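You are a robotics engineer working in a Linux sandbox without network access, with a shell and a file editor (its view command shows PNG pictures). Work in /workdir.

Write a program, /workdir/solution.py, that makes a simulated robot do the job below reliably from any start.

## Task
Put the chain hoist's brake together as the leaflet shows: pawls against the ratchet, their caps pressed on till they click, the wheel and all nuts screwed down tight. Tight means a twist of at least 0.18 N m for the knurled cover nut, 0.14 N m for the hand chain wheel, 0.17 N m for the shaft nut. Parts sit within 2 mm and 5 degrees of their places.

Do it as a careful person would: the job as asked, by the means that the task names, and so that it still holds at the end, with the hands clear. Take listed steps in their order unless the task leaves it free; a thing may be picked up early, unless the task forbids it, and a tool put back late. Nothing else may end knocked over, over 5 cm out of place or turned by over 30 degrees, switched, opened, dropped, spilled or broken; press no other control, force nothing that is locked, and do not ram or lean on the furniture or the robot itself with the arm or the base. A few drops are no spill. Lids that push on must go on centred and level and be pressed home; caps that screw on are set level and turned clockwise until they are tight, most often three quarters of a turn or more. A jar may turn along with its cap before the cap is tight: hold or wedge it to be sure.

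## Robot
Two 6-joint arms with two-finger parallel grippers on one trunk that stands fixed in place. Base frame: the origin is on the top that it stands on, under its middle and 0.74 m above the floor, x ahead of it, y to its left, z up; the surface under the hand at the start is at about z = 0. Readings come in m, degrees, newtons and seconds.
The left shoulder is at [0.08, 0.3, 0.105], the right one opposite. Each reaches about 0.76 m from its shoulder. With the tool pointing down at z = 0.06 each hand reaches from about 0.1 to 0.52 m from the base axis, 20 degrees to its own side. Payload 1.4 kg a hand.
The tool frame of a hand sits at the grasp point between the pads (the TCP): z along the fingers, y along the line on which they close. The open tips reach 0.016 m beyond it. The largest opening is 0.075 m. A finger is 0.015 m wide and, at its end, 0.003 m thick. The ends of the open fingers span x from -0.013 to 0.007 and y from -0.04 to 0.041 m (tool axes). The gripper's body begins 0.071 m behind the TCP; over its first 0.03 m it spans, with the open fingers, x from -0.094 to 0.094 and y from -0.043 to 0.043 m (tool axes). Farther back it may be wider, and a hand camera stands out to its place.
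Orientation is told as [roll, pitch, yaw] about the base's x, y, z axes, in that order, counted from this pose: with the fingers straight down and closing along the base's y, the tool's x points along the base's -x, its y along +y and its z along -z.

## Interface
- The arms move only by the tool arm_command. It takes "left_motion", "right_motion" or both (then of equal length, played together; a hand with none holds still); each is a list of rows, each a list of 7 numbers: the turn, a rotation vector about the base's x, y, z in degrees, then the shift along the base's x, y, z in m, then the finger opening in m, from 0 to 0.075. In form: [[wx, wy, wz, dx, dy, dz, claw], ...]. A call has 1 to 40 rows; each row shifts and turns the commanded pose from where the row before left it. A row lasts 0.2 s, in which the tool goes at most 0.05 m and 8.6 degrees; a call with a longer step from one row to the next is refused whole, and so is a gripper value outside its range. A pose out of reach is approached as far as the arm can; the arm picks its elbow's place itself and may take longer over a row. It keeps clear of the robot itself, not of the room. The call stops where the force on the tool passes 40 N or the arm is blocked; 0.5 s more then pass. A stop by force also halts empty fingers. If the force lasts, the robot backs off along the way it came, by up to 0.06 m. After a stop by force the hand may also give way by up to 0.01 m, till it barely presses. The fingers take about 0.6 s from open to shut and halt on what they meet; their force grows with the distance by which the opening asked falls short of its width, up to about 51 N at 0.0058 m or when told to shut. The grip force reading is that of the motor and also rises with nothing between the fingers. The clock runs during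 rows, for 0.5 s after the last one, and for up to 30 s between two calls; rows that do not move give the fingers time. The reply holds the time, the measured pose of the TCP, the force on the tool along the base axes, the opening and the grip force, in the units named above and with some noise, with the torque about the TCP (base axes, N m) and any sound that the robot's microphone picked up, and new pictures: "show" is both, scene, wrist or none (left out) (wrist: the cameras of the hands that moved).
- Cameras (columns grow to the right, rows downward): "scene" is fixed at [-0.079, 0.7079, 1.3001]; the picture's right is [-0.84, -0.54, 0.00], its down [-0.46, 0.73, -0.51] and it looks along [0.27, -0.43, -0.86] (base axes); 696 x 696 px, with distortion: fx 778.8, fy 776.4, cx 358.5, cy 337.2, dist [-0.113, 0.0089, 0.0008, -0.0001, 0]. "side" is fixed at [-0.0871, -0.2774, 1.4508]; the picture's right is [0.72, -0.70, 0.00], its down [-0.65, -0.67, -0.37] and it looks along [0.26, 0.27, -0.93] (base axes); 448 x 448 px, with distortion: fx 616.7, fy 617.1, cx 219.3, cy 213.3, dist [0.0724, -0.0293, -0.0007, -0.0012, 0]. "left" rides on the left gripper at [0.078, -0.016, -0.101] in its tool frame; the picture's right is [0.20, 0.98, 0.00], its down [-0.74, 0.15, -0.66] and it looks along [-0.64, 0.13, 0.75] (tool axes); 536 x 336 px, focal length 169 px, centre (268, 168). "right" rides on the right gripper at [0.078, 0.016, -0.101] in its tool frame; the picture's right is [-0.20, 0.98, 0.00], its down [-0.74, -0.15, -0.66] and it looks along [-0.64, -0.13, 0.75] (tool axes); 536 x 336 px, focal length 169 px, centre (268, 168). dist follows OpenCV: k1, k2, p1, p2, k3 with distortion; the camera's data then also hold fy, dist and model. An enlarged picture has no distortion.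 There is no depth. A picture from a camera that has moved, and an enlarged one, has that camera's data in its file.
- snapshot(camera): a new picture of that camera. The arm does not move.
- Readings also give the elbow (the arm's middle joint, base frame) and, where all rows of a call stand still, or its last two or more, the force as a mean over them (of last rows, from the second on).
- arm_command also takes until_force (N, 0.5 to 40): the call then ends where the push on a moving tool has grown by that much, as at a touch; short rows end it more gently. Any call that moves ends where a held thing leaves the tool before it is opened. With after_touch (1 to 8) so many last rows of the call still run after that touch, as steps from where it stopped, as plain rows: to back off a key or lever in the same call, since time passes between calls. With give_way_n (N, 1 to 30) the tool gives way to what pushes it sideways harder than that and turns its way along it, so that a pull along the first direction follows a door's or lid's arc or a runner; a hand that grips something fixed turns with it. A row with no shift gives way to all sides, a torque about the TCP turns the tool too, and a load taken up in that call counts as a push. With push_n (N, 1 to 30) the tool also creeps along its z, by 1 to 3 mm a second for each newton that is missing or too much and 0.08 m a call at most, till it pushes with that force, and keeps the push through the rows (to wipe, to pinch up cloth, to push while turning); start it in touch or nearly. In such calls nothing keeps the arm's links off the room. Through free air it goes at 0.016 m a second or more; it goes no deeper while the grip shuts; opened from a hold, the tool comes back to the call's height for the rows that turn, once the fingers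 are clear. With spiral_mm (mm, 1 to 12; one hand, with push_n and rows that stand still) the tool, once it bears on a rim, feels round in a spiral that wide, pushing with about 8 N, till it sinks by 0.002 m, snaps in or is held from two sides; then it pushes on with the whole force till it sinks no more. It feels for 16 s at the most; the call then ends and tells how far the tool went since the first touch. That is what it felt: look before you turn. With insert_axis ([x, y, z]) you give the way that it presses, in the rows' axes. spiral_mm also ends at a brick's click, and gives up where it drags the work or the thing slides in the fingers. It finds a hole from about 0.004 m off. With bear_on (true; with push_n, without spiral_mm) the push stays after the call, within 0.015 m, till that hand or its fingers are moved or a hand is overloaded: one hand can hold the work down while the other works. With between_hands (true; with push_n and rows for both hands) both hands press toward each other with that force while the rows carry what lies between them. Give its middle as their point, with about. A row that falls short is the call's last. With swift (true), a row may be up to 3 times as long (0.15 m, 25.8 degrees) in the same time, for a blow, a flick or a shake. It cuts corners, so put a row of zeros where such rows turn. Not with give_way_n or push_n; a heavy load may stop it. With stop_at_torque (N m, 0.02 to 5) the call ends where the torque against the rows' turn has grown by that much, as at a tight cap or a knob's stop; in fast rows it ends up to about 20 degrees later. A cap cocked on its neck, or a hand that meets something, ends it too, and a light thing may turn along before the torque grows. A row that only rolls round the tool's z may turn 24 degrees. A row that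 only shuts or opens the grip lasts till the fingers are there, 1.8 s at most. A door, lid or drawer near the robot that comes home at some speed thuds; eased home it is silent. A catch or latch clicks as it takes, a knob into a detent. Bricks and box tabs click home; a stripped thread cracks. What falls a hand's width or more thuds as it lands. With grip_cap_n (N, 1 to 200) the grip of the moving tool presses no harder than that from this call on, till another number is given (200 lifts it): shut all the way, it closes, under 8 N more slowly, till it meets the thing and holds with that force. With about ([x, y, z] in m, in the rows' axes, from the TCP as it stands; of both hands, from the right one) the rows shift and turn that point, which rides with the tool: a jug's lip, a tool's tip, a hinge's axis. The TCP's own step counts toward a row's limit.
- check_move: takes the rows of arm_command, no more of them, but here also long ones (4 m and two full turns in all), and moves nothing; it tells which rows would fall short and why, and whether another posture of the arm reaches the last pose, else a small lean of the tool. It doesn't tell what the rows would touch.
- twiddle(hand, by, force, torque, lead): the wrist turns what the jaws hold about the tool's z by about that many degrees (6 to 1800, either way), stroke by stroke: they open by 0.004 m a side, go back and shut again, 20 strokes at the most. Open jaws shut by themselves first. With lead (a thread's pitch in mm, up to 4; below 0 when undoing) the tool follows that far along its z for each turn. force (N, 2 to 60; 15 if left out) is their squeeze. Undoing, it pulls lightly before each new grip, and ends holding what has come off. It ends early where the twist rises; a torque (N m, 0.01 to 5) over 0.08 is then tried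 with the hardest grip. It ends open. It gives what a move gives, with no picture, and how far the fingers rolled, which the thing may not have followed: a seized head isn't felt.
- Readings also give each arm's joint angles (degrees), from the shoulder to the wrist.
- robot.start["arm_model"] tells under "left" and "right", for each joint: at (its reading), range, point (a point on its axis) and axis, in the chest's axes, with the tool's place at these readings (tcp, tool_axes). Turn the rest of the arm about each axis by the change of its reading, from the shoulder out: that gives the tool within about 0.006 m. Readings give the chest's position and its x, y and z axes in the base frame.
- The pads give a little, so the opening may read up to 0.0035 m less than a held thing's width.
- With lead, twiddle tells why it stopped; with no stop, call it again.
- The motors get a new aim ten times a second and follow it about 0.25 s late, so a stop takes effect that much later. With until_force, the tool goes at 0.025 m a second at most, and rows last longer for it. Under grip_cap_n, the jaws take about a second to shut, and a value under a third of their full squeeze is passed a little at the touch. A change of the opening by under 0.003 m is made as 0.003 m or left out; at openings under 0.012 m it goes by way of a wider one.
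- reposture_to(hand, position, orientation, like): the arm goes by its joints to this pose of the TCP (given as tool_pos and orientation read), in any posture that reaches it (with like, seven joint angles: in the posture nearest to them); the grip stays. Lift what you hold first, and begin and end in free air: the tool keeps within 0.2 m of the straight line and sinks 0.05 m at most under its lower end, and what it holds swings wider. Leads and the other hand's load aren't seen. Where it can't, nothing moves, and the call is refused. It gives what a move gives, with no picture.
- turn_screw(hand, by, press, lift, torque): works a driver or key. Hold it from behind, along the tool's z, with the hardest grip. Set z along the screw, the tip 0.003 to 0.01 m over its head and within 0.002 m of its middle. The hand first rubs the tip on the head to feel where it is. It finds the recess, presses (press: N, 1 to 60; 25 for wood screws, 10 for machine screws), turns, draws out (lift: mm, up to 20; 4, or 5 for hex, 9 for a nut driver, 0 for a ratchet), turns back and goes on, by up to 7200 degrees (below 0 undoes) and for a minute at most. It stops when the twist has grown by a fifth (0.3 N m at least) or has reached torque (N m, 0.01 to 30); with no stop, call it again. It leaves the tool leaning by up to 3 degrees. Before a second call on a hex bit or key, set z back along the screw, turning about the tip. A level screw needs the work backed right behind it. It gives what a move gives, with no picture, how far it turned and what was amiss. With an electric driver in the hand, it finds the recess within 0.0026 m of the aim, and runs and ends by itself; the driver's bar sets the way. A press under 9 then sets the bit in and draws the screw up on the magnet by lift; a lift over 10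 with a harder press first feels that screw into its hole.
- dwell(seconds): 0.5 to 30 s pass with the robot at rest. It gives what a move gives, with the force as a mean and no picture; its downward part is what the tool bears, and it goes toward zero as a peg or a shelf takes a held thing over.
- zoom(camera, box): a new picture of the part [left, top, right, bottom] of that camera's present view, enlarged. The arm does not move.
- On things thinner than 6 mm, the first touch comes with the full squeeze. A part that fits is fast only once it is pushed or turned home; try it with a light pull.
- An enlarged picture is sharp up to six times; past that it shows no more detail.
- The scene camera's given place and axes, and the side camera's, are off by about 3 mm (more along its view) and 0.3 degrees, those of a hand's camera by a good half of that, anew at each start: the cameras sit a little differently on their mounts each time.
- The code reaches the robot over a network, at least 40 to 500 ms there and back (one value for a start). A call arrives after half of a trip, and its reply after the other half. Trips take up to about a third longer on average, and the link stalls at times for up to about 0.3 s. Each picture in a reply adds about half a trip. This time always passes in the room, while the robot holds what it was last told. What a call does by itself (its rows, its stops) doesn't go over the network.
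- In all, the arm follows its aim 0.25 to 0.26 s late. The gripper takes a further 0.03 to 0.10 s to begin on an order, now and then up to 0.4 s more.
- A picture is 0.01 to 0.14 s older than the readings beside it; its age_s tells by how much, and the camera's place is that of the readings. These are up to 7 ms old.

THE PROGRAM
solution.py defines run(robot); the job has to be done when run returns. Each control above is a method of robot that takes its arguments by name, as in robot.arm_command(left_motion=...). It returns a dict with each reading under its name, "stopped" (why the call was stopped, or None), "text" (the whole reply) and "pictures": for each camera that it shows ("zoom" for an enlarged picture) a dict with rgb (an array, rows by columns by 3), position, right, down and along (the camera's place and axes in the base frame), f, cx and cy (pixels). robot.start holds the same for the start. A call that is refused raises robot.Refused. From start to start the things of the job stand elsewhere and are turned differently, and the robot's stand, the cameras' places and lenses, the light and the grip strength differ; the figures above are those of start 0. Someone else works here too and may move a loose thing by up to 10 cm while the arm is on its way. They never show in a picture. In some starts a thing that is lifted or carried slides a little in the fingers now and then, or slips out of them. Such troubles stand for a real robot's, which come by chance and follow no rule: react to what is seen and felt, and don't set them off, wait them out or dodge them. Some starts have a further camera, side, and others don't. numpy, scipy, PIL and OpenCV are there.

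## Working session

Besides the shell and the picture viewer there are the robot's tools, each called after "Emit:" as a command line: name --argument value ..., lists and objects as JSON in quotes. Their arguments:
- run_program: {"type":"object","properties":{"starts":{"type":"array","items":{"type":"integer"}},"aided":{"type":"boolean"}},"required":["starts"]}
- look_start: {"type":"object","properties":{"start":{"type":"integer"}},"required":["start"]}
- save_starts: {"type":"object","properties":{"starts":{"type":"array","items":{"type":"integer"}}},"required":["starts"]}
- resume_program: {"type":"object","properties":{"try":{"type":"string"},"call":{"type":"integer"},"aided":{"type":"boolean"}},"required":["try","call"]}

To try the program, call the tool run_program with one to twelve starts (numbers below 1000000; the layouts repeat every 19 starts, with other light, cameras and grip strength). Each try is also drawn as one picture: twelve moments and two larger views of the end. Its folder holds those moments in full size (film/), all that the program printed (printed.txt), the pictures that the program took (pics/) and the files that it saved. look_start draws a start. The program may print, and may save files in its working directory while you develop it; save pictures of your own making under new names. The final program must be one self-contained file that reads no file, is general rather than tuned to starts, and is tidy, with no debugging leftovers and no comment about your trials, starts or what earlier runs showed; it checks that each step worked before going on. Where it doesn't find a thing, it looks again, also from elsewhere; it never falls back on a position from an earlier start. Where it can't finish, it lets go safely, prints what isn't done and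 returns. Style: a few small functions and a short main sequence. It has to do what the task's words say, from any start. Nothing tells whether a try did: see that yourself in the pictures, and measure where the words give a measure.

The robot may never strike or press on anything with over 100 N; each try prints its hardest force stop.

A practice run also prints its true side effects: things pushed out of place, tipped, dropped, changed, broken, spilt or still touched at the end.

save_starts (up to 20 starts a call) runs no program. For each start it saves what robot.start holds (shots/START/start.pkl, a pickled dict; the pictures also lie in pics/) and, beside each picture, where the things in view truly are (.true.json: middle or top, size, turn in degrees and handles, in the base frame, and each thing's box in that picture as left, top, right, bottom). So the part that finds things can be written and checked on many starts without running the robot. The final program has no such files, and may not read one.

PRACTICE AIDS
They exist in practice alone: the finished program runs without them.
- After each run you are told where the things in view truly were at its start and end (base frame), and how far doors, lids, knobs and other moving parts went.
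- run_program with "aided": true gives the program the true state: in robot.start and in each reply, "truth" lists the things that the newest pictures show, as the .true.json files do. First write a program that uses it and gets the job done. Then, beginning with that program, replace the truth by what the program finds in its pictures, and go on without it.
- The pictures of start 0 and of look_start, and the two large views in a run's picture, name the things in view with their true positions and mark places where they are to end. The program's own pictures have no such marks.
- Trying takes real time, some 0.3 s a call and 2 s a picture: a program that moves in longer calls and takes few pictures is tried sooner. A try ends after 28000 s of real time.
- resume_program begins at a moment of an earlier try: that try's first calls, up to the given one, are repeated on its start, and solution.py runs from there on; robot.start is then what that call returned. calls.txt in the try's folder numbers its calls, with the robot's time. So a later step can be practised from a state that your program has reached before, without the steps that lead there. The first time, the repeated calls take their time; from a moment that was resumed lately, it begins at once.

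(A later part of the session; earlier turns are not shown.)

```bash
cd /workdir; cat src/f_bench.py src/h_skills.py
```

```text
# ---------------------------------------------------------------- the bench and what the robot knows of it

class Bench:
    def __init__(self, robot):
        self.robot = robot
        self.arms = [Arm(robot, side) for side in ("left", "right")]
        self.parts, self.false_sightings, self.bad_grips, self.cameras = [], [], [], {}
        self.busy, self.carry = list(self.arms), None

    def all_of(self, kind):
        return [part for part in self.parts if part.kind is kind and not part.fitted]

    @property
    def hoist(self):
        return self.all_of(HOIST)[0].pose

    def solids(self, without=None):
        return ROBOT + [solid for part in self.parts if part is not without for solid in part.solids()]

    def make_way(self, arm=None):
        """Parks all arms but this one."""
        for other in [other for other in self.busy if other is not arm]:
            self.drive(other, shift(90, 630 * other.outward, 140) @ turn("z", 85 * other.outward) @ DOWN, OPEN)
            self.busy.remove(other)

    def travel(self, arm, tool, opening=None):
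        self.make_way(arm)
        self.busy = [arm]
        self.drive(arm, tool, opening)

    def drive(self, arm, tool, opening):
        """Takes the tool to a pose round all that is known."""
        balls = hand_balls(arm.width if opening is None else max(arm.width, opening))
        held = self.carry.part if self.carry and self.carry.arm is arm and self.carry.held else None
        if held:
            balls = np.vstack([balls, load_balls(held.kind, self.carry.grasp)])
        path = plan_path(arm, arm.motors_for(tool), balls, self.solids(held), 18 if held else 28)
        if not arm.run(path, opening=opening):
            raise Trouble(f"the {arm.side} arm was stopped on its way: {arm.reply['stopped']}")
        arm.command = arm.reading

    def first_allowed(self, options):
        """The first of the carries whose grip has not failed before and is clear of the robot itself, or None."""
        for carry in options:
            tool = carry.part.pose @ carry.grasp
            if not any(arm is carry.arm and norm(difference(bad, tool)) < 12 for arm, bad in self.bad_grips):
                self.make_way(carry.arm)
                if carry.arm.is_allowed(shift(*-10 * tool[:2, 3] / norm(tool[:2, 3])) @ tool):
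                    return carry
                self.bad_grips.append((carry.arm, tool))
        return None

    def gauge(self, arm, doubt=0.0, screens=()):
        """Corrects the arm's errors from a picture of the hoist. The parts on it have play, so they only guide."""
        middle = self.hoist @ shift(z=PLATE + 35)
        view = arm.look(middle[:3, 3], 85 + 60 * doubt)
        view.screens += screens
        fitted = [part for part in self.parts if part.fitted]
        frame = [solid.placed(inv(middle) @ self.hoist) for solid in MECHANISM]
        model = frame + [solid.placed(inv(middle) @ part.pose) for part in fitted for solid in part.kind.model]
        if doubt:
            found = best_fit(model, [view], middle, doubt * np.array([3, 3, 3, 10, 10, 10]), pivot=arm.tool)
        else:
            found = fit(model, [view], middle, [1, 1, 1, 3, 3, 3])
        trace("gauge", arm, view, model, found, middle)
        if found.score < 0.3:
            return False
        view.screens += [planes for part in fitted for planes in part.screens(0.8)]
        exact = fit(frame, [view], found.pose, [.1, .1, .1, .8, .8, .3], (0.6, 0.4, 0.25))
        trace("exact", arm, view, frame, exact, found.pose)
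        found.pose = exact.pose
        arm.learn(view, found, middle, [.1, .1, .1, .15, .15, .15])
        return True

    def calibrate(self, arm):
        """Looks at the hoist from three sides."""
        x, y, _ = self.hoist[:3, 3] - arm.foot[:3, 3]
        doubt = 1
        for side, tilt, height, back in ((0, 30, 230, 90), (40, 22, 210, 70), (-40, 22, 210, 70)):
            tools = (self.hoist @ turn("z", np.degrees(np.arctan2(y, x)) - yaw_of(self.hoist) + side)
                     @ shift(-back - np.arange(0, 200, 10), 0, height) @ turn("y", -tilt) @ DOWN)
            for tool in tools[arm.can_reach(tools)][:1]:
                self.travel(arm, tool, OPEN)
                if self.gauge(arm, doubt):
                    doubt = 0.25
        if doubt == 1:
            raise Trouble(f"the {arm.side} hand's camera does not recognise the hoist")

    def examine(self, arm, part, guess, spread):
        """Fits a part's model to a close picture of where it is thought to be."""
        kind = part.kind
        view = arm.look(apply(guess, np.array([0, 0, kind.height / 2])), 0.8 * kind.radius + 6 + 2.2 * max(spread[3:]))
        view.screens += [s.planes + [0, 0, 0, 0.3] for s in self.solids(part) if s.top > guess[2, 3] + 1]
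        found = best_fit(kind.model, [view], guess, spread)
        trace("held" if arm.opening == 0 else "sight", arm, view, kind.model, found, guess)
        return view, found

    def sight(self, arm, part, doubt):
        """Finds a lying part near where it is thought to be, and learns how high the hand is."""
        view, found = self.examine(arm, part, part.pose, [.5, .5, 1 + doubt, doubt, doubt, min(doubt, 2)])
        if found.score < 0.4:
            self.false_sightings.append(Part(part.kind, part.pose))
            raise Trouble(f"the {part.kind.name} is not where it was")
        resting = shift(z=part.pose[2, 3] - found.pose[2, 3]) @ levelled(found.pose)
        arm.learn(view, found, resting, [.5, .5, 1e3, 1e3, 1e3, .3])
        sighted, eye = arm.camera() @ inv(view.pose) @ found.pose, arm.camera()[:3, 3]
        onto_support = (part.pose[2, 3] - sighted[2, 3]) / (sighted[2, 3] - eye[2]) * (sighted[:3, 3] - eye)
        yaw = yaw_of(part.pose if part.kind.round else sighted)
        part.pose = shift(*sighted[:3, 3] + onto_support) @ turn("z", yaw)

    def check_grasp(self, carry):
        """Makes sure that the part is in the hand, and measures how it lies there."""
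        kind = carry.part.kind
        if not carry.held:
            raise Trouble(f"the {kind.name} is not in the hand")
        for spread in ([3, 3, 5, 2, 2, 2], [12, 12, 12, 4, 4, 4]):
            found = self.examine(carry.arm, carry.part, carry.pose, spread)[1]
            if found.score > 0.4:
                pose = found.pose @ turn("z", yaw_of(inv(found.pose) @ carry.pose) if kind.round else 0)
                carry.grasp = inv(pose) @ carry.arm.tool
                return
        raise Trouble(f"the {kind.name} lies askew in the hand")

    def find_on_pin(self, carry, height, spread):
        """Looks for a part that has been let go over its seat. Gives its pose counted from there, or None."""
        part, goal = carry.part, carry.goal
        part.pose = goal @ shift(z=height) @ turn("z", yaw_of(inv(goal) @ part.pose))
        self.gauge(carry.arm, screens=part.screens(1))
        found = self.examine(carry.arm, part, part.pose, spread)[1]
        offset = inv(goal) @ found.pose
        trace(f"SEAT {found.score:.2f} {untwist(offset)}")
        if found.score < 0.4 or offset[2, 3] < -1.8 or norm(offset[:2, 3]) > 6:
            return None
        part.pose = goal @ shift(z=max(0, offset[2, 3])) @ turn("z", yaw_of(offset))
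        return offset


def trace(*details):
    pass


# ---------------------------------------------------------------- handling

SWEEP = 120


def shut(carry):
    carry.arm.jaws(0)
    if not carry.held:
        raise Trouble(f"the {carry.part.kind.name} is not between the fingers")


def grip(bench, carry, on_pin=False):
    """Closes the hand on a part that lies about or sits on its pin."""
    def locate(doubt):
        if on_pin:
            bench.gauge(arm, screens=part.screens(1))
        else:
            bench.sight(arm, part, doubt)

    arm, part, kind = carry.arm, carry.part, carry.part.kind
    bench.carry = carry
    bench.bad_grips.append((arm, part.pose @ carry.grasp))
    bench.travel(arm, arm.highest(part.pose @ carry.grasp, 50), kind.width + 30)
    locate(7)
    above = shift(z=kind.height - kind.tips + 4)
    arm.move(arm.highest(above @ part.pose @ carry.grasp, 8), opening=kind.width + 2 * MARGIN)
    arm.settle(above @ part.pose @ carry.grasp, 2)
    locate(1.5)
    arm.settle(above @ part.pose @ carry.grasp, 1.2)
    arm.move(part.pose @ carry.grasp, pace=4)
    shut(carry)
    carry.grasp = inv(part.pose) @ arm.tool
    carry.grasp = carry.grasp @ shift(y=inv(carry.grasp)[1, 3])
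    trace("grip", arm)


def take(bench, carry):
    grip(bench, carry)
    carry.arm.move(carry.arm.highest(carry.arm.aim(), 30), pace=12)
    bench.check_grasp(carry)
    bench.bad_grips.clear()


def release(carry):
    """Takes the strain off the arm, so that it does not spring, and opens the hand a little."""
    arm = carry.arm
    if carry.held:
        arm.move(carry.tool(max(carry.height, -0.5), carry.yaw), pace=4)
    if arm.opening == 0:
        carry.part.pose = levelled(carry.pose)
    arm.jaws(max(arm.width, carry.part.kind.width + MARGIN))


def let_go(carry):
    release(carry)
    carry.arm.move(carry.arm.highest(carry.arm.tool, 40), pace=15)


def creep(carry, floor, free=np.inf):
    """Goes down with a light push till the part bears or is at the floor. Above free, it is kept centred."""
    arm, height = carry.arm, carry.height
    while carry.held:
        wanted = max(height - (10 if height > free + 10 else 3.5), floor - 2)
        if height > free:
            arm.trim(0.4)
            arm.move(carry.tool(wanted), pace=4)
        else:
            arm.move(shift(z=wanted - (inv(carry.goal) @ arm.aim() @ inv(carry.grasp))[2, 3]) @ arm.aim(), pace=1.8)
        trace(f"creep {(inv(carry.goal) @ carry.pose)[:3, 3]} {arm.reply[arm.side + '_contact_force']}")
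        if carry.height > height - 1 or wanted <= floor - 2:
            return carry.height
        height = carry.height
    raise Trouble(f"the {carry.part.kind.name} came out of the hand")


def put_down(bench, carry):
    """Sets a held part on the table."""
    bench.travel(carry.arm, carry.arm.highest(carry.tool(0), 25))
    creep(carry, -8, 6)
    let_go(carry)
    carry.part.pose[2, 3] = 0
    bench.carry = None


def drag(bench, carry):
    """Draws a part over the table with the shut fingertips."""
    arm, part, way = carry.arm, carry.part, shift(*(carry.goal - carry.part.pose)[:2, 3])
    bench.carry = carry
    bench.travel(arm, arm.highest(part.pose @ carry.grasp, 40), OPEN)
    bench.sight(arm, part, 7)
    arm.jaws(0)
    arm.settle(shift(z=4) @ part.pose @ carry.grasp, 2)
    arm.bear_down(6, 1.6)
    arm.move(way @ arm.aim(), pace=6, push_n=6, insert_axis=[0, 0, -1])
    arm.move(arm.highest(arm.tool, 40), pace=15)
    part.pose = way @ part.pose
    trace("dragged", arm)
    arm.jaws(OPEN)
    bench.sight(arm, part, 15)
    bench.carry = None


def fetch(bench, step):
    """Brings a part for a step to above its seat, by way of the table where one grip will not do."""
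    def best(planner, *details, limit=np.inf):
        ways = [way for part in bench.all_of(step.kind) for way in planner(bench.arms, part, bench.solids(part), *details)]
        return bench.first_allowed(sorted((way for way in ways if way.cost < limit), key=lambda way: way.cost))

    for _ in range(4):
        if carry := best(carries, step.goal(bench), step.rise, step.sweep, limit=9):
            trace(f"FETCH {step.kind.name} {carry.arm.side} {carry.cost:.1f} tilt {180 - lean_of(carry.grasp):.0f}")
            take(bench, carry)
            bench.travel(carry.arm, carry.arm.highest(carry.tool(step.clear), 11))
            return carry
        if carry := best(relays, step.goal(bench), step.rise, step.sweep):
            trace(f"RELAY {step.kind.name} {carry.arm.side} {carry.cost:.1f} {carry.goal[:2, 3]}")
            take(bench, carry)
            put_down(bench, carry)
        elif carry := best(drags):
            trace(f"DRAG {step.kind.name} {carry.arm.side} {carry.cost:.1f} {carry.goal[:2, 3]}")
            drag(bench, carry)
        else:
            break
    bench.bad_grips.clear()
    raise Trouble(f"there is no way to grip the {step.kind.name}")


def grip_on_pin(bench, step, part):
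    """Takes hold again of a part that is on its pin."""
    for _ in range(2):
        ways = carries(bench.arms, part, bench.solids(part), step.goal(bench), step.rise, step.sweep)
        if carry := bench.first_allowed(way for way in ways if step.swing or abs(yaw_of(inv(way.goal) @ part.pose)) < 30):
            trace(f"REGRIP {step.kind.name} {carry.arm.side} {carry.cost:.1f} tilt {180 - lean_of(carry.grasp):.0f}")
            grip(bench, carry, on_pin=True)
            bench.check_grasp(carry)
            return carry
        bench.bad_grips.clear()
    raise Trouble(f"there is no way to grip the {step.kind.name} on its pin")


def regrip(carry, height, yaw):
    """Opens the hand and closes it again at another height and turn."""
    arm = carry.arm
    arm.jaws(carry.part.kind.width + 14)
    arm.follow(carry.tool(height, np.linspace(carry.yaw, yaw, 13)[1:]))
    if norm(difference(arm.aim(), arm.tool)[3:]) > 1.5:
        arm.trim(0.8)
        arm.move(carry.tool(height, yaw))
    shut(carry)


def align(bench, carry, height, bias):
    """Centres the held part over its seat by pictures. Its distance from the camera is the least sure, and is
    taken as greater by the bias."""
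    arm = carry.arm
    bench.check_grasp(carry)
    ray = apply(inv(carry.pose), arm.camera()[:3, 3])[:2]
    carry.grasp = shift(*bias * ray / norm(ray)) @ carry.grasp
    for _ in range(4):
        arm.settle(carry.tool(height), 1)
        before = carry.pose
        bench.gauge(arm, screens=Part(carry.part.kind, levelled(before)).screens(1))
        if norm(difference(before, carry.pose)[3:]) < 0.6:
            break
    trace(f"aligned {untwist(inv(carry.goal) @ carry.pose)}", arm)


def let_slide(bench, carry, step):
    """Loosens the grip on a part that binds on its pin, so that it finds its own way down, and takes it again."""
    height = carry.height
    release(carry)
    for guess in (step.rest, height):
        offset = bench.find_on_pin(carry, guess, [2, 2, 12, .5, .5, 3])
        if offset is not None:
            regrip(carry, offset[2, 3], yaw_of(offset))
            return
    raise Trouble(f"the {step.kind.name} binds on its pin")


def lower(bench, carry, step, bias=0):
    """Lowers a part over its pin as far as it slides. Where it bears on a rim, the hand feels round for the hole."""
    arm = carry.arm
    for width in (3.5, 4.5, 3, 6):
        if carry.height > step.clear:
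            align(bench, carry, step.clear + 3, bias)
        for _ in range(4):
            if creep(carry, step.rest, step.free) < step.rest + 2:
                return
            if carry.height < step.guided:
                let_slide(bench, carry, step)
            else:
                arm.bear_down(8, spiral_mm=width)
            trace(f"spiral {untwist(inv(carry.goal) @ carry.pose)}", arm)
            if carry.height < step.rest + 2:
                return
            if not arm.reply["stopped"]:
                break
        withdraw(carry, step)
    raise Trouble(f"the {step.kind.name} does not go over its pin")


def withdraw(carry, step):
    """Lifts the part off its pin."""
    arm = carry.arm
    arm.move(carry.tool(carry.height + 1, carry.yaw), pace=4)
    arm.move(arm.highest(arm.aim(), step.clear + 10 - carry.height), pace=8)
    arm.command = arm.reading


# ---------------------------------------------------------------- the ways of fitting a part

def slide_on(bench, carry, step):
    lower(bench, carry, step)
    let_go(carry)


def engage_pawl(bench, carry, step):
    """Puts a pawl on clear of the teeth and swings it against them."""
    lower(bench, carry, step)
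    arm = carry.arm
    arm.move(carry.tool(-0.5, carry.yaw), pace=4)
    bench.check_grasp(carry)
    for _ in range(3):
        if abs(step.swing - carry.yaw) > 0.4:
            arm.move(arm.aim() @ inv(carry.grasp) @ turn("z", step.swing - carry.yaw) @ carry.grasp, swing=2)
    trace(f"swung {untwist(inv(carry.goal) @ carry.pose)}")
    let_go(carry)


def press_cap(bench, carry, step):
    """Sets a cap on its stud and presses it ever harder till it clicks."""
    arm = carry.arm
    if carry.height > step.clear:
        arm.heard = ""
    lower(bench, carry, step)
    for force in (12, 20, 30, 30):
        if carry.held and not arm.clicked:
            arm.bear_down(force, 1.6)
            trace(f"pressed {force} {untwist(inv(carry.goal) @ carry.pose)} {arm.heard}", arm)
    arm.move(carry.tool(max(carry.height, -2), carry.yaw), pace=4)
    bench.check_grasp(carry)
    let_go(carry)
    if not arm.clicked:
        raise Trouble("the pawl cap does not click")


def stroke(carry, height, pitch, start, torque, swing):
    """Turns the part clockwise along its thread, and tells whether it ran free."""
    yaws = np.linspace(start, -SWEEP, 13)[1:]
    free = carry.arm.follow(carry.tool(height + pitch * (yaws - start) / 360, yaws), stop_at_torque=torque, swing=swing)
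    trace(f"stroke {free} {untwist(inv(carry.goal) @ carry.pose)} {carry.arm.reply[carry.arm.side + '_torque']}", carry.arm)
    return free


def is_caught(carry):
    """Tries with a light pull whether the part is on its thread."""
    arm, before, start = carry.arm, carry.height, carry.arm.tool
    arm.move(shift(z=7) @ start, pace=2)
    trace(f"pulled {before:.1f} {carry.height - before:.1f} {arm.reply[arm.side + '_contact_force']}", arm)
    caught = carry.height < before + 3.2 and carry.held
    if caught:
        arm.move(start)
    return caught


def start_thread(bench, carry, step):
    """Sets a part on its thread and turns it till it has caught."""
    if carry.height < step.rest + 2 and is_caught(carry):
        return
    for bias in (0, 0, 1, -1, 2, -2):
        if carry.height < step.clear + 5:
            withdraw(carry, step)
        carry.arm.follow(carry.tool(carry.height, np.linspace(carry.yaw, 0, 9)))
        lower(bench, carry, step, bias)
        stroke(carry, min(carry.height, step.rest) - 1.5, step.pitch, carry.yaw, 0.3, 5)
        if is_caught(carry):
            return
    withdraw(carry, step)
    raise Trouble(f"the {step.kind.name} does not catch on its thread")


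def screw_on(bench, carry, step):
    """Screws a part down, stroke by stroke, till it has twice withstood more than the twist that is asked for."""
    height = min(carry.height, step.rest - step.pitch * SWEEP / 360)
    start_thread(bench, carry, step)
    free = True
    for _ in range(32):
        start = min(0, (carry.yaw - 10) % 60 - 50)
        regrip(carry, height, start)
        stopped, free = not free, stroke(carry, height, step.pitch, start, *((0.25, 6) if free else (0.35, 1.5)))
        if stopped and not free and carry.yaw > start - 15:
            let_go(carry)
            return
        height = max(0, height + step.pitch * (carry.yaw - start) / 360)
    raise Trouble(f"the {step.kind.name} does not get tight")
```

```bash
cd /workdir; cat src/i_main.py src/g_survey.py src/e_seek.py; cat dev/driver.py
```

```text
# ---------------------------------------------------------------- the job

@dataclass(eq=False)
class Step:
    """A part's seat on the plate, and heights above that seat: of its pin's tip, of where it comes to rest before
    it is pressed or screwed, down to which it hangs free round the pin, and from which it slides on by itself.
    A pawl is put on short by its swing."""
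    kind: Kind
    skill: callable
    seat: np.ndarray
    clear: float
    rest: float = 0
    free: float = np.inf
    guided: float = 0
    pitch: float = 0
    swing: float = 0

    @property
    def rise(self):
        return self.clear + 11

    @property
    def sweep(self):
        return SWEEP if self.pitch else 0

    def goal(self, bench):
        return bench.hoist @ shift(z=PLATE) @ self.seat


BRAKE = [Step(HUB, slide_on, shift(), 72),
         Step(DISC, slide_on, shift(z=6), 66, free=15),
         Step(BUSH, slide_on, shift(z=9), 63, free=12),
         Step(RATCHET, slide_on, shift(z=9), 63, free=10),
         Step(DISC, slide_on, shift(z=15), 57, free=6)]
PAWLS = [Step(PAWL, engage_pawl, turn("z", side) @ shift(STUD, 0, 8) @ turn("z", 86), 15.5, swing=5.5)
         for side in (0, 180)]
CAPS = [Step(CAP, press_cap, shift(side * STUD, 0, 16), 7.5, rest=2) for side in (1, -1)]
DRIVE = [Step(WHEEL, screw_on, shift(z=19), 53, rest=12, guided=45, pitch=4),
         Step(WASHER, slide_on, shift(z=59), 13),
         Step(SHAFT_NUT, screw_on, shift(z=63), 9, rest=8.5, pitch=1.4),
         Step(GUARD, slide_on, shift(z=62) @ turn("z", 90), 11),
         *(Step(COVER_NUT, screw_on, shift(0, side * POST, 79), 8, rest=8, pitch=1.3) for side in (1, -1))]
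STEPS = BRAKE + PAWLS + CAPS + DRIVE


def check_seat(bench, carry, step):
    """Makes sure that a part that has been let go sits in its place."""
    offset = bench.find_on_pin(carry, 0, [5, 5, 5, .5, .5, .7] if step.swing else [1, 1, 8, .5, .5, 2])
    if offset is None or offset[2, 3] > 1.9 or (step.swing and abs(yaw_of(offset) - step.swing + 0.3) > 2.5):
        raise Trouble(f"the {step.kind.name} does not sit right")
    carry.part.pose = carry.goal @ turn("z", yaw_of(offset))
    carry.part.fitted, bench.carry = True, None
    trace("DONE", None, None, bench, step)


def hover(bench, carry):
    bench.travel(carry.arm, carry.arm.highest(carry.tool(0), 45), carry.part.kind.width + 30)


def set_aside(bench, carry):
    """Puts a held part on the nearest free place on the table."""
    arm, kind, solids = carry.arm, carry.part.kind, bench.solids(carry.part)
    spots = free_spots(kind, solids, 400)
    costs = awkwardness(arm, shift(z=3) @ spots @ carry.grasp, 30, kind.width + MARGIN, solids)
    carry.goal = spots[np.argmin(costs + norm(spots[:, :3, 3] - carry.pose[:3, 3], axis=1) / 100)]
    put_down(bench, carry)


def empty_hand(bench, step):
    """Leaves a held part on its pin if it is on it, else on the table."""
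    carry = bench.carry
    on_pin = norm(carry.pose[:2, 3] - step.goal(bench)[:2, 3]) < 12 and carry.height < step.clear - 1
    if carry.held and not on_pin:
        set_aside(bench, carry)
    else:
        let_go(carry)


def recover(bench, step):
    """Finds the part again after a mishap, and gives it if it is on its pin."""
    if bench.carry:
        empty_hand(bench, step)
    carry = bench.carry
    if carry is None:
        return None
    if carry.goal[2, 3] > 0 and norm(carry.part.pose[:2, 3] - carry.goal[:2, 3]) < 45:
        hover(bench, carry)
        for height, doubt in ((step.rest, 2), (step.clear / 2, step.clear / 3)):
            if bench.find_on_pin(carry, height, [4, 4, 20, 1.5, 1.5, doubt]) is not None:
                return carry.part
    bench.carry = None
    bench.parts.remove(carry.part)
    seek(bench, [step.kind])
    return None


def do(bench, step):
    """Fits one part, and tries again after a mishap."""
    for _ in range(8):
        try:
            on_pin = recover(bench, step)
            if not bench.all_of(step.kind):
                bench.false_sightings.clear()
                seek(bench, [step.kind])
            if not bench.all_of(step.kind):
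                break
            carry = grip_on_pin(bench, step, on_pin) if on_pin else fetch(bench, step)
            step.skill(bench, carry, step)
            check_seat(bench, carry, step)
            return carry
        except Trouble as trouble:
            trace(f"TROUBLE {trouble}", None, None, bench, step)
            print(f"Mishap: {trouble}.")
    raise Trouble(f"the {step.kind.name} could not be fitted")


def check_again(bench, carry, step):
    """Puts a fitted part right if later work has moved it."""
    carry.part.fitted, bench.carry = False, carry
    try:
        hover(bench, carry)
        check_seat(bench, carry, step)
    except Trouble as trouble:
        trace(f"TROUBLE {trouble}", None, None, bench, step)
        do(bench, step)


def clear_hands(bench, step):
    try:
        if bench.carry:
            empty_hand(bench, step)
        bench.make_way()
    except (Trouble, bench.robot.Refused) as trouble:
        print(f"The hands are not clear: {trouble}.")


def run(robot):
    bench, done, step = Bench(robot), {}, STEPS[0]
    try:
        survey(bench)
        for step in STEPS:
            done[step] = do(bench, step)
            if step is CAPS[-1]:
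                for step in PAWLS:
                    check_again(bench, done[step], step)
    except (Trouble, robot.Refused) as trouble:
        left = [other.kind.name for other in STEPS if other is step or other not in done]
        print(f"Stopped: {trouble}. Not done: {', '.join(left)}.")
    clear_hands(bench, step)
# ---------------------------------------------------------------- finding things

def overview_from(bench, camera, pose):
    picture = bench.robot.snapshot(camera=camera)["pictures"][camera]
    screens = [solid.planes for solid in ROBOT] + [planes for arm in bench.arms for planes in arm.bulk()]
    return Overview(bench.robot, camera, picture, pose, screens)


def fixed_overviews(bench):
    """Whole pictures of the fixed cameras, whose places are corrected by where they see the hoist."""
    for camera in ("scene", "side"):
        if camera in bench.robot.start["pictures"]:
            overview = overview_from(bench, camera, bench.cameras.get(camera))
            if camera not in bench.cameras and bench.all_of(HOIST):
                found, view = overview.find(HOIST, bench.hoist @ grid(10, (-20, 21), (-20, 21))), overview.view
                if found.score > sure(HOIST):
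                    view.pose = bench.cameras[camera] = shift(*(bench.hoist - found.pose)[:3, 3]) @ view.pose
            yield overview


def overviews(bench):
    """Whole pictures: of the fixed cameras with the arms as they are and parked, then of the hands from ever more
    places."""
    if bench.busy:
        yield from fixed_overviews(bench)
        bench.make_way()
    yield from fixed_overviews(bench)
    for swings in ((-60, 0), (-100, -30, 30)):
        for arm in bench.arms:
            for swing in swings:
                bench.travel(arm, arm.frames(np.array([swing * arm.outward, -25, 90, 84, 0, 0]))[-1], 0)
                yield overview_from(bench, arm.side, arm.camera())
            yield from fixed_overviews(bench)


def places(bench, kind):
    """Where a thing may stand on the table."""
    spots = grid(spacing(kind), (100, 760) if isinstance(kind, Fixture) else (-50, 680))
    for other in bench.false_sightings + bench.all_of(kind):
        if other.kind is kind:
            spots = spots[norm(spots[:, :2, 3] - other.pose[:2, 3], axis=1) > 16]
    return spots


def covers(parts):
    return [planes for part in parts for planes in part.screens(3)]


def seek(bench, kinds):
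    """Looks from one place after another till things of these kinds are found. The best guesses fill the gaps."""
    missing, guesses = list(kinds), {}
    for overview in overviews(bench):
        overview.cover(covers(bench.parts))
        for kind in list(missing):
            found = overview.find(kind, places(bench, kind))
            if found.score > sure(kind):
                missing.remove(kind)
                new = [Part(kind, found.pose)] + [Part(k, found.pose @ pose) for k, pose in ON_REST if kind is REST]
                bench.parts += new
                overview.cover(covers(new))
            elif found.score > 0.6 * sure(kind):
                guesses.setdefault(kind, []).append(found)
        if not missing:
            return
    for kind in set(missing) - {REST}:
        unclaimed = [guess for guess in guesses.get(kind, [])
                     if all(norm(guess.pose[:2, 3] - part.pose[:2, 3]) > kind.radius for part in bench.parts)]
        if unclaimed:
            bench.parts.append(Part(kind, max(unclaimed, key=lambda guess: guess.score).pose))


def survey(bench):
    """Finds the fixtures, gauges both arms against the hoist, and finds the loose parts."""
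    for arm in bench.arms:
        arm.find_fingers()
    seek(bench, [HOIST, LEAFLET, REST])
    if not bench.all_of(HOIST):
        raise Trouble("the hoist is nowhere to be seen")
    for arm in bench.arms:
        bench.calibrate(arm)
    bench.make_way()
    seek(bench, ON_TABLE)
    trace("SURVEYED", None, None, bench)


# ---------------------------------------------------------------- seeking things in a whole picture

def grid(step, xs, ys=(-660, 660)):
    return shift(*(axis.ravel() for axis in np.meshgrid(np.arange(*xs, step), np.arange(*ys, step))))


def tints_of(view):
    logs = np.log(view.image + 8)
    return logs[..., ::2] - logs[..., 1:2]


def resemblance(tints, tint):
    along, across = np.moveaxis(tints @ [[tint[0], tint[1]], [tint[1], -tint[0]]] / np.dot(tint, tint), -1, 0)
    return np.exp(-0.5 * ((along - 1) / 0.45) ** 2 - 0.5 * (across / 0.25) ** 2).astype(np.float32)


def lookup(image, pixels):
    columns, rows = np.moveaxis(np.round(pixels).astype(int), -1, 0)
    return image[rows.clip(0, image.shape[0] - 1), columns.clip(0, image.shape[1] - 1)]


class Overview:
    """A camera's whole picture. Things are first sought in it by colour, then checked in enlargements."""

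    def __init__(self, robot, camera, picture, pose, screens):
        self.robot, self.camera, self.view = robot, camera, View(picture, pose)
        self.distortion = picture.get("dist", (0, 0))
        pixels = np.stack(np.meshgrid(*(np.arange(2, n, 4) for n in self.view.size)), -1)
        rays = np.insert((pixels - self.view.lens[:2, 2]) / self.view.lens.diagonal()[:2], 2, 1, -1)
        rays = rays.reshape(-1, 3) @ self.view.pose[:3, :3].T
        self.ground = self.view.pose[:3, 3] + rays * self.view.pose[2, 3] / (-rays[:, 2:]).clip(0.1)
        self.open = np.zeros(pixels.shape[:2], bool)
        self.open[1:-1, 1:-1] = True
        self.cover(screens)
        table = self.view.pixels(grid(10, (100, 520), (-500, 500))[:, :3, 3])
        table = table[lookup(self.open, table / 4 - 0.5)]
        light = lookup(self.view.image, table).sum(1)
        self.table = np.median(lookup(tints_of(self.view), table[light >= np.median(light)]), 0)

    def cover(self, screens):
        for planes in screens:
            self.open[self.open] = ~hidden(self.ground[self.open.ravel()], self.view.pose[:3, 3], planes)
        self.view.screens += screens

    def colour(self, model, view, poses):
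        """How much the model's faces have their tints, and its surroundings have not, for many poses."""
        tints, scores = tints_of(view) - self.table, []
        for solid in model:
            if solid.tint:
                image, middle = resemblance(tints, solid.tint), solid.face.mean(0)
                away = solid.face - middle
                around = middle + away * (1.5 + 6 / norm(away, axis=1, keepdims=True)) - [0, 0, min(middle[2], 13) / 2]
                inner, outer = apply(poses, solid.face), apply(poses, around)
                seen = lookup(self.open, self.view.pixels(inner) / 4 - 0.5)
                scores.append((seen * lookup(image, view.pixels(inner))).sum(1) / (0.7 * seen.sum(1) + 0.3 * len(away))
                              - 0.6 * lookup(image, view.pixels(outer)).mean(1))
        return np.mean(scores, 0)

    def candidates(self, kind, places):
        """Poses at which a thing looks likely, best first."""
        poses, scores, corner = [], [], np.array([(0, 0, 0), (kind.radius * (kind.radius > 60), 0, 0)])
        for yaw in kind.turns:
            turned = places @ turn("z", yaw)
            colour = self.colour(kind.model, self.view, turned)
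            best = np.argsort(-colour)[:len(turned) // 40 + 1]
            poses.append(turned[best])
            scores.append(0.7 * colour[best] + likeness(kind.model, self.view, turned[best], 1.5))
        poses, scores = np.concatenate(poses), np.concatenate(scores)
        while scores.max() > 0.15:
            pose = poses[scores.argmax()]
            yield pose
            scores[norm(apply(poses, corner) - apply(pose, corner), axis=2).max(1) < 12 + kind.radius / 4] = 0

    def find(self, kind, places):
        """The best fit of a thing that stands near one of the places."""
        best, step = Fit(None), spacing(kind) + 1
        spread = [.1, .1, np.diff(kind.turns).min() / 1.5 if kind.radius > 60 else 120, step, step, .5]
        middle = np.mean([solid.face.mean(0) for solid in kind.model if solid.tint], 0)
        for pose in itertools.islice(self.candidates(kind, places), 5):
            picture = enlarge(self.robot, self.camera, self.view, apply(pose, middle), 1.2 * kind.radius + 10,
                              self.distortion)
            view = View(picture, self.view.pose, self.view.screens)
            found = best_fit(kind.model, [view], pose, spread)
            edges = found.score
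            found.score *= np.clip(0.4 + 2 * self.colour(kind.model, view, found.pose[None])[0], 0.3, 1)
            found.pose = shift(z=pose[2, 3] - found.pose[2, 3]) @ levelled(found.pose)
            trace("found", None, view, kind.model, found, pose, kind.name, self.camera, edges)
            best = max(best, found, key=lambda f: f.score)
            if best.score > sure(kind):
                break
        return best


def spacing(kind):
    return np.clip(kind.radius / 8, 3, 10)


def sure(kind):
    """The score from which a thing counts as found. Small things have more look-alikes."""
    return np.interp(kind.radius, [15, 130], [0.55, 0.33])


import sys; sys.path.insert(0,'/workdir/dev')
import dbg, core
def run(robot):
    core.run(dbg.begin(robot))
```

```bash
cd /workdir; cat dev/dbg.py; cat src/a_geom.py
```

```text
import pickle,time,os,sys
from core import *
import core
np.set_printoptions(precision=2,suppress=True,linewidth=170)
HOISTS={**{k:(360,50,0) for k in (0,5,6,11,12,15,16,17)},**{k:(360,150,0) for k in (1,2,9)},3:(310,100,0),**{k:(360,-150,0) for k in (4,7,14)},8:(360,-100,0),13:(310,0,0),18:(360,200,-45),10:(355,140,-45)}
def layout(): return int(os.getcwd().split('start')[-1].split('_')[0])%19
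def hoist_pose(k): x,y,a=HOISTS[k];return shift(x,y)@turn('z',a)
def tp(p,yaw,tilt): return shift(*p)@turn('z',yaw)@turn('y',-tilt)@DOWN
def draw(view,model,pose,k=1,col=(0,255,0),im=None):
    if im is None: im=cv2.resize((255*(view.rgb/255)**0.7).astype(np.uint8),None,fx=k,fy=k,interpolation=cv2.INTER_CUBIC)
    P,t=outline(model,pose,view);uv=view.pixels(apply(pose,P))
    for u,v in (uv[view.shows(uv)]+0.5)*k-0.5: cv2.circle(im,(int(u*8),int(v*8)),6,col,-1,cv2.LINE_AA,3)
    return im
def sheet(ims,cols,f='/tmp/a.png'):
    H=max(i.shape[0] for i in ims);W=max(i.shape[1] for i in ims)
    ims=[np.pad(i,((0,H-i.shape[0]),(0,W-i.shape[1]),(0,0))) for i in ims]
    while len(ims)%cols: ims.append(ims[0]*0)
    cv2.imwrite(f,np.vstack([np.hstack(ims[i:i+cols]) for i in range(0,len(ims),cols)])[...,::-1])
def jgo(arm,T,**k):
    q=arm.motors_for(T);assert leeway(q)>0,q
    n=int(np.abs(q-arm.motors).max()/4)+2
    return arm.run(np.linspace(arm.motors,q,n)[1:],**k)
def slim(v):
    return dict(rgb=v.rgb,f=v.lens[0,0],fy=v.lens[1,1],cx=v.lens[0,2],cy=v.lens[1,2]),v.pose,v.screens
KINDS={k.name:k for k in (HOIST,REST,LEAFLET,HUB,DISC,BUSH,RATCHET,PAWL,CAP,WHEEL,WASHER,SHAFT_NUT,GUARD,COVER_NUT)}
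def truth_pose(t):
    T=shift(*(np.array(t['centre'][:2])*1000),t['foot_top_z'][0]*1000)@turn('z',t['yaw'])
    return T@shift(-7.5,-8.2) if t['name']=='pawl' else T
def start_truth(s):
    import glob,json
    T={}
    for f in glob.glob(f'/workdir/shots/{s}/pics/*.true.json'):
        for t in json.load(open(f))['things']: T[t['name'],tuple(t['centre'])]=t
    return list(T.values())
class Rb:
    def __init__(s,k): s.start=pickle.load(open(f'/workdir/shots/{k}/start.pkl','rb'))
STD=('chest','time_s')+tuple(f'{a}_{b}' for a in ('left','right') for b in ('tool_pos','orientation','contact_force','torque','width','finger_force','joint','elbow','mean'))+('left joints allow','right joints allow')
def start_no(): return int(os.getcwd().split('start')[-1].split('_')[0])
class Spy:
    """counts calls, logs"""
    def __init__(s,robot,n=0): s.r=robot;s.start=robot.start;s.Refused=robot.Refused;s.n=n;s.truth=robot.start.get('truth');s.t=0
    def __getattr__(s,name):
        if name.startswith('__'): raise AttributeError(name)
        def f(**k):
            r=getattr(s.r,name)(**k);s.n+=1;s.t=r.get('time_s',s.t)
            if r.get('truth') and name!='arm_command': s.truth=r['truth']
            if name=='arm_command':
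                side='left' if 'left_motion' in k else 'right';m=np.array(k[side+'_motion'])
                extra=[l for l in r['text'].split('\n') if not l.startswith(STD)]
                print(s.n,s.t,side[0],len(m),(m[:,:6].sum(0)*[1,1,1,1e3,1e3,1e3]).round(1).tolist(),round(m[-1,6]*1e3,1),{a:b for a,b in k.items() if 'motion' not in a},'->',(np.array(r[side+'_tool_pos'])*1e3).round(1).tolist(),'F',r[side+'_contact_force'],'M',r[side+'_torque'],'w',round(r[side+'_width']*1e3,1),r[side+'_finger_force'],' '.join(extra)[:200],file=CALLS,flush=True)
            return r
        return f
LOG=CALLS=None;SPY=None
def begin(robot,n=0):
    global LOG,CALLS,SPY
    LOG=open('dev.txt','w');CALLS=open('moves.txt','w');os.makedirs('tr',exist_ok=True);SPY=Spy(robot,n);core.trace=trace_;return SPY
def log(*a): print(SPY.n,SPY.t,*a,file=LOG,flush=True);print('#',*a,file=CALLS,flush=True)
def trace_(what,arm=None,view=None,model=None,found=None,guess=None,*more):
    if view is None and model is not None:
        b=model
        if what=='SURVEYED':
            log(what,'hoist',b.hoist[:2,3],round(yaw_of(b.hoist),1));T=[t for t in SPY.start.get('truth') or []]
            for p in b.parts:
                c=[(norm(truth_pose(t)[:2,3]-p.pose[:2,3]),t) for t in T if t['name']==p.kind.name]
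                log('   ',p.kind.name,p.pose[:3,3],round(yaw_of(p.pose)),*([] if not c else ['err',p.pose[:2,3]-truth_pose(min(c,key=lambda x:x[0])[1])[:2,3]]))
        elif SPY.start.get('truth'):
            b.robot.snapshot(camera='scene');n=found.kind.name
            log(what,n,[(t['centre'],t['yaw'],t['tilt'],t['foot_top_z']) for t in SPY.truth if t['name']==n] if what!='DONE' else tru(b,n)+(tru(b,'pawl') if n=='pawl cap' else []))
        else: log(what,found.kind.name)
        if what.startswith('TROUBLE'):
            if b.carry: cv2.imwrite(f'tr/{SPY.n:04d}_TROUBLE_w.jpg',b.carry.arm.look(b.carry.pose[:3,3],70).rgb[...,::-1])
            p=SPY.start['pictures']['scene'];z=enlarge(b.robot,'scene',View(p),b.carry.pose[:3,3] if b.carry else b.hoist[:3,3],200,p['dist'])
            cv2.imwrite(f'tr/{SPY.n:04d}_TROUBLE_s.jpg',z['rgb'][...,::-1])
        else: save(b,what if what=='SURVEYED' else str([i for i,s in enumerate(core.STEPS) if s is found][0]))
        return
    if view is None: return log(what,*([] if arm is None else [arm.side,'w',round(arm.width,1),arm.reply['stopped'] and arm.reply['stopped'][:70]]))
    log(what,arm.side if arm else '',round(found.score,2),untwist(inv(guess)@found.pose),found.pose[:3,3],*[round(m,2) if isinstance(m,float) else m for m in more])
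    cv2.imwrite(f'tr/{SPY.n:04d}_{what}.jpg',draw(view,model,found.pose)[...,::-1])
    if what!='exact': pickle.dump((what,slim(view),model,found,guess,arm and arm.motors,arm and arm.side,arm and arm.tool),open(f'tr/{SPY.n:04d}_{what}.pkl','wb'))
def peek(bench,name,point=None,radius=95,cams=('scene','side')):
    for c in cams:
        p=bench.pics[c];z=enlarge(bench.robot,c,View(p),bench.hoist[:3,3]+[0,0,120] if point is None else point,radius,p['dist'])
        cv2.imwrite(f'tr/{SPY.n:04d}_{name}_{c}.jpg',(255*(z['rgb'][...,::-1]/255)**0.7).astype(np.uint8))
    for t in SPY.truth or []:
        if norm(np.array(t['centre'][:2])*1e3-bench.hoist[:2,3])<100: log('  truth',t['name'],t['centre'],t['yaw'],t['tilt'],t['foot_top_z'])
def save(bench,name):
    r=bench.robot;bench.robot=None
    for a in bench.arms: a.robot=None
    pickle.dump((bench,SPY.n),open(f'ck_{name}.pkl','wb'));print('CHECKPOINT',name,SPY.n,file=CALLS)
    bench.robot=r
    for a in bench.arms: a.robot=r
def load(robot,f):
    bench,n=pickle.load(open(f,'rb'));r=begin(robot,n);bench.robot=r
    for a in bench.arms: a.robot=r
    for p in bench.parts: p.kind=KINDS[p.kind.name]
    return bench
def aided_bench(robot):
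    b=Bench(begin(robot));b.pics=robot.start['pictures'];b.hoist=hoist_pose(layout());TT=robot.start['truth']
    b.parts=[Part(KINDS[t['name']],truth_pose(t)) for t in TT if t['name'] in KINDS]
    b.fixtures=[x.placed(b.hoist) for x in HOIST+HOIST_STAND+HOIST_ROOM]+[x.placed(truth_pose(t)) for t in TT if 'rest' in t['name'] for x in REST]
    for a in b.arms: log('fingers',a.find_fingers())
    return b

def tiles(b,cam='scene',n=3):
    p=b.pics[cam];H,W=p['rgb'].shape[:2];out=[]
    for i in range(n):
        for j in range(n):
            x0,y0=j*W*0.7/(n-1),i*H*0.7/(n-1)
            out.append(b.robot.zoom(camera=cam,box=[int(x0),int(y0),int(x0+0.3*W),int(y0+0.3*H)])['pictures']['zoom'])
    return out
def by_truth(b,part):
    for a in b.arms[:1]: b.robot.snapshot(camera='scene')
    others=[p for p in b.parts if p.kind is part.kind and p is not part]
    c=[t for t in SPY.truth if t['name']==part.kind.name and all(norm(truth_pose(t)[:2,3]-p.pose[:2,3])>10 or abs(truth_pose(t)[2,3]-p.pose[2,3])>5 for p in others)]
    log('by_truth',c)
    if c: part.pose=truth_pose(c[0])
def tru(b,name):
    return [(t['centre'],t['yaw'],t['tilt'],t['foot_top_z']) for t in SPY.truth or [] if t['name']==name and norm(np.array(t['centre'][:2])*1e3-b.hoist[:2,3])<100]
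"""Assembles the brake of a chain hoist. Lengths are in mm, angles in degrees, poses are 4x4 matrices.

Every part is known by a small solid model whose edges are fitted to the pictures. The fixed hoist serves as
the gauge against which each arm's readings are corrected.
"""
import itertools
from dataclasses import dataclass, field

import cv2
import numpy as np
from scipy.spatial import ConvexHull
from scipy.spatial.transform import Rotation

inv = np.linalg.inv
norm = np.linalg.norm
random = np.random.default_rng(0)


class Trouble(Exception):
    """A step that did not work."""


# ---------------------------------------------------------------- poses

def shift(x=0.0, y=0.0, z=0.0):
    pose = np.tile(np.eye(4), np.broadcast(x, y, z).shape + (1, 1))
    pose[..., 0, 3], pose[..., 1, 3], pose[..., 2, 3] = x, y, z
    return pose


def turn(axis, angle):
    i, j = {"x": (1, 2), "y": (2, 0), "z": (0, 1)}[axis]
    pose = np.tile(np.eye(4), np.shape(angle) + (1, 1))
    pose[..., i, i] = pose[..., j, j] = np.cos(np.radians(angle))
    pose[..., j, i] = np.sin(np.radians(angle))
    pose[..., i, j] = -pose[..., j, i]
    return pose


def twist(step):
    """The pose for a rotation vector followed by a shift."""
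    step = np.asarray(step, float)
    pose = shift(*step.T[3:])
    pose[..., :3, :3] = Rotation.from_rotvec(step[..., :3], degrees=True).as_matrix()
    return pose


def untwist(pose):
    return np.concatenate([Rotation.from_matrix(pose[..., :3, :3]).as_rotvec(degrees=True), pose[..., :3, 3]], -1)


def apply(pose, points):
    if pose.ndim == 2:
        return points @ pose[:3, :3].T + pose[:3, 3]
    return points @ pose[..., :3, :3].swapaxes(-1, -2) + pose[..., None, :3, 3]


def difference(start, end):
    """The turn and the shift from one pose to another, in the base's axes."""
    return np.concatenate([untwist(end @ inv(start))[..., :3], end[..., :3, 3] - start[..., :3, 3]], -1)


def moved(pose, step):
    return shift(*(pose[:3, 3] + step[3:])) @ twist([*step[:3], 0, 0, 0]) @ shift(*-pose[:3, 3]) @ pose


def yaw_of(pose):
    return np.degrees(np.arctan2(pose[1, 0], pose[0, 0]))


def lean_of(pose):
    return np.degrees(np.arccos(np.clip(pose[2, 2], -1, 1)))


def levelled(pose):
    return shift(*pose[:3, 3]) @ turn("z", yaw_of(pose))


def wrapped(angle, period=360):
    return (angle + period / 2) % period - period / 2


# ---------------------------------------------------------------- kinematics

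DOWN = np.diag([-1.0, 1, -1, 1])
LOWEST = np.array([-140, -88, 24, -88, -88, -118])
HIGHEST = np.array([140, 118, 175, 88, 88, 118])
UPPER_ARM, FOREARM, WRIST, HAND = 264, (245, 60), 74, (-44, 0, -166.3)


def chain(joints):
    """Frames of shoulder, elbow, wrist, hand and tool, counted from the arm's foot."""
    swing, lift, bend, pitch, lean, roll = np.moveaxis(joints, -1, 0)
    shoulder = shift(z=105) @ turn("z", swing) @ shift(20) @ turn("y", lift)
    elbow = shoulder @ shift(z=UPPER_ARM) @ turn("y", bend - 90)
    wrist = elbow @ shift(FOREARM[0], 0, FOREARM[1]) @ turn("y", pitch - 90)
    hand = wrist @ shift(z=-WRIST) @ turn("x", lean) @ turn("z", roll)
    return shoulder, elbow, wrist, hand, hand @ shift(*HAND) @ DOWN


def solve(tool):
    """Joint angles for tool poses counted from the arm's foot. For a pose that is too far, the arm is straight."""
    hand = tool @ DOWN @ shift(*-np.array(HAND))
    x, y, z = np.moveaxis(hand[..., :3, 3], -1, 0)
    swing = np.arctan2(y, x)
    rest = turn("z", -np.degrees(swing)) @ hand
    tip = np.arctan2(rest[..., 0, 2], rest[..., 2, 2])
    lean = -np.arcsin(rest[..., 1, 2].clip(-1, 1))
    roll = np.arctan2(rest[..., 1, 0], rest[..., 1, 1])
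    out, up = np.hypot(x, y) - 20 + WRIST * np.sin(tip), z - 105 + WRIST * np.cos(tip)
    fore = np.hypot(*FOREARM)
    cosine = (out ** 2 + up ** 2 - UPPER_ARM ** 2 - fore ** 2) / (2 * UPPER_ARM * fore)
    knee = np.arccos(cosine.clip(-1, 1))
    lift = np.arctan2(out, up) - np.arctan2(fore * np.sin(knee), UPPER_ARM + fore * np.cos(knee))
    bend = knee + np.arctan2(FOREARM[1], FOREARM[0])
    return np.degrees(np.stack([swing, lift, bend, np.pi + tip - lift - bend, lean, roll], -1))


def leeway(joints):
    """How far the joints are from their limits."""
    return np.minimum(joints - LOWEST, HIGHEST - joints).min(-1)
```

```bash
cd /workdir; grep -n "TROUBLE" runs/036_start1/dev.txt | head -12; grep -n -B12 -m2 "TROUBLE" runs/036_start1/dev.txt | cut -c1-220 | tail -30; head -3 runs/036_start1/moves.txt
```

```text
197:297 365.1 TROUBLE the left arm is kept from its way pawl [([0.215, 0.072, 0.004], -118.0, 0, [0.0, 0.008]), ([0.21, -0.046, 0.004], -68.0, 0, [0.0, 0.008])]
313:522 602.9 TROUBLE the left arm is kept from its way hand chain wheel [([0.287, -0.099, 0.02], -102.0, 0, [0.0, 0.039])]
314:527 610.0 TROUBLE the left arm is kept from its way hand chain wheel [([0.263, -0.102, 0.02], -105.0, 0, [0.0, 0.039])]
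323:548 630.8 TROUBLE the left arm is kept from its way hand chain wheel [([0.279, -0.085, 0.02], -106.0, 0, [0.0, 0.039])]
324:553 637.9 TROUBLE the left arm is kept from its way hand chain wheel [([0.282, -0.077, 0.02], -107.0, 0, [0.0, 0.039])]
341:602 696.0 TROUBLE the left arm is kept from its way hand chain wheel [([0.286, -0.097, 0.02], -109.0, 0, [0.0, 0.039])]
342:607 698.7 TROUBLE the left arm is kept from its way hand chain wheel [([0.283, -0.097, 0.02], -109.0, 0, [0.0, 0.039])]
355:641 736.9 TROUBLE the left arm is kept from its way hand chain wheel [([0.3, -0.089, 0.02], -99.0, 0, [0.0, 0.039])]
356:646 744.0 TROUBLE the left arm is kept from its way hand chain wheel [([0.272, -0.062, 0.025], -92.0, 2, [0.003, 0.047])]
185-283 333.2 creep [ 0.57 -0.11 11.76] [2.1, -1.9, 1.4]
186-284 334.0 creep [ 1.08 -0.53  8.37] [2.3, -2.0, 1.1]
187-285 334.9 creep [ 0.04 -0.56  6.79] [-2.7, 2.1, -3.2]
188-286 335.6 creep [-0.03 -0.02  5.  ] [0.9, 0.6, 1.1]
189-287 336.4 creep [ 0.09 -0.12  3.15] [0.0, 0.4, 1.6]
190-288 337.4 creep [ 0.13 -0.15  2.34] [-2.2, 1.2, 7.2]
191-289 354.1 spiral [ 2.14  2.67 -0.47 -0.75  0.1   0.77] left w 49.5 None
192-293 357.7 gauge left 0.63 [ 0.04 -0.05 -0.01  0.01  0.1  -0.13] [357.76 155.26 119.87]
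193-293 357.7 exact left 0.68 [ 0.01  0.01 -0.    0.01  0.02  0.02] [357.77 155.27 119.89]
194-294 357.7 sight left 0.8 [ 0.11  0.26  2.71  0.29 -0.18 -0.16] [357.43 155.29  99.84]
195-294 357.7 SEAT 0.80 [ 0.11  0.26  2.35  0.29 -0.18 -0.16]
196-295 357.7 DONE friction disc [([0.36, 0.149, 0.093], -160.0, 0, [0.091, 0.094]), ([0.36, 0.15, 0.102], -167.0, 0, [0.1, 0.103])]
197:297 365.1 TROUBLE the left arm is kept from its way pawl [([0.215, 0.072, 0.004], -118.0, 0, [0.0, 0.008]), ([0.21, -0.046, 0.004], -68.0, 0, [0.0, 0.008])]
--
301-507 583.9 gauge left 0.62 [-0.07 -0.01 -0.3  -0.27 -0.64 -0.75] [357.48 154.52 119.25]
302-507 583.9 exact left 0.69 [ 0.02  0.   -0.02  0.02  0.03 -0.09] [357.5  154.55 119.16]
303-508 583.9 sight left 0.82 [-1.29  1.21  0.01 -0.31 -0.04  0.51] [404.79 154.97  93.51]
304-508 583.9 SEAT 0.82 [-1.35  1.15  5.47 -0.31 -0.07  0.51]
305-509 583.9 DONE pawl [([0.398, 0.157, 0.097], 92.0, 2, [0.092, 0.102]), ([0.321, 0.143, 0.097], -89.0, 2, [0.092, 0.102])]
306-511 587.2 gauge left 0.63 [-0.12  0.06 -0.05  0.13  0.08  0.25] [357.88 155.24 120.25]
307-511 587.2 exact left 0.7 [ 0.01  0.   -0.03  0.03  0.02 -0.06] [357.91 155.26 120.19]
308-512 587.2 sight left 0.79 [-0.94  0.87  0.25  0.12  0.25  0.61] [311.   154.92  93.61]
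309-512 587.2 SEAT 0.79 [-0.98  0.83  5.29  0.1   0.26  0.61]
310-513 587.2 DONE pawl [([0.398, 0.157, 0.097], 92.0, 2, [0.092, 0.102]), ([0.321, 0.143, 0.097], -89.0, 2, [0.092, 0.102])]
311-514 587.2 DRAG hand chain wheel left 1.7 [253.59 -77.17]
312-516 593.0 sight left 0.67 [-0.02 -0.32  0.23  3.12  2.23  1.89] [347.42 -77.41   1.89]
313:522 602.9 TROUBLE the left arm is kept from its way hand chain wheel [([0.287, -0.099, 0.02], -102.0, 0, [0.0, 0.039])]
# found  0.45 [ 0.    0.    0.15 -2.25 -4.84  0.  ] [357.75 155.16   0.  ] hoist scene 0.45
# found  0.61 [  0.     0.     2.75   4.58 -20.67   0.  ] [494.58 429.33   0.  ] leaflet scene 0.61
# found  0.61 [ 0.    0.   -0.45  7.81  2.06  0.  ] [243.38 392.67   0.  ] parts rest scene 0.61
```

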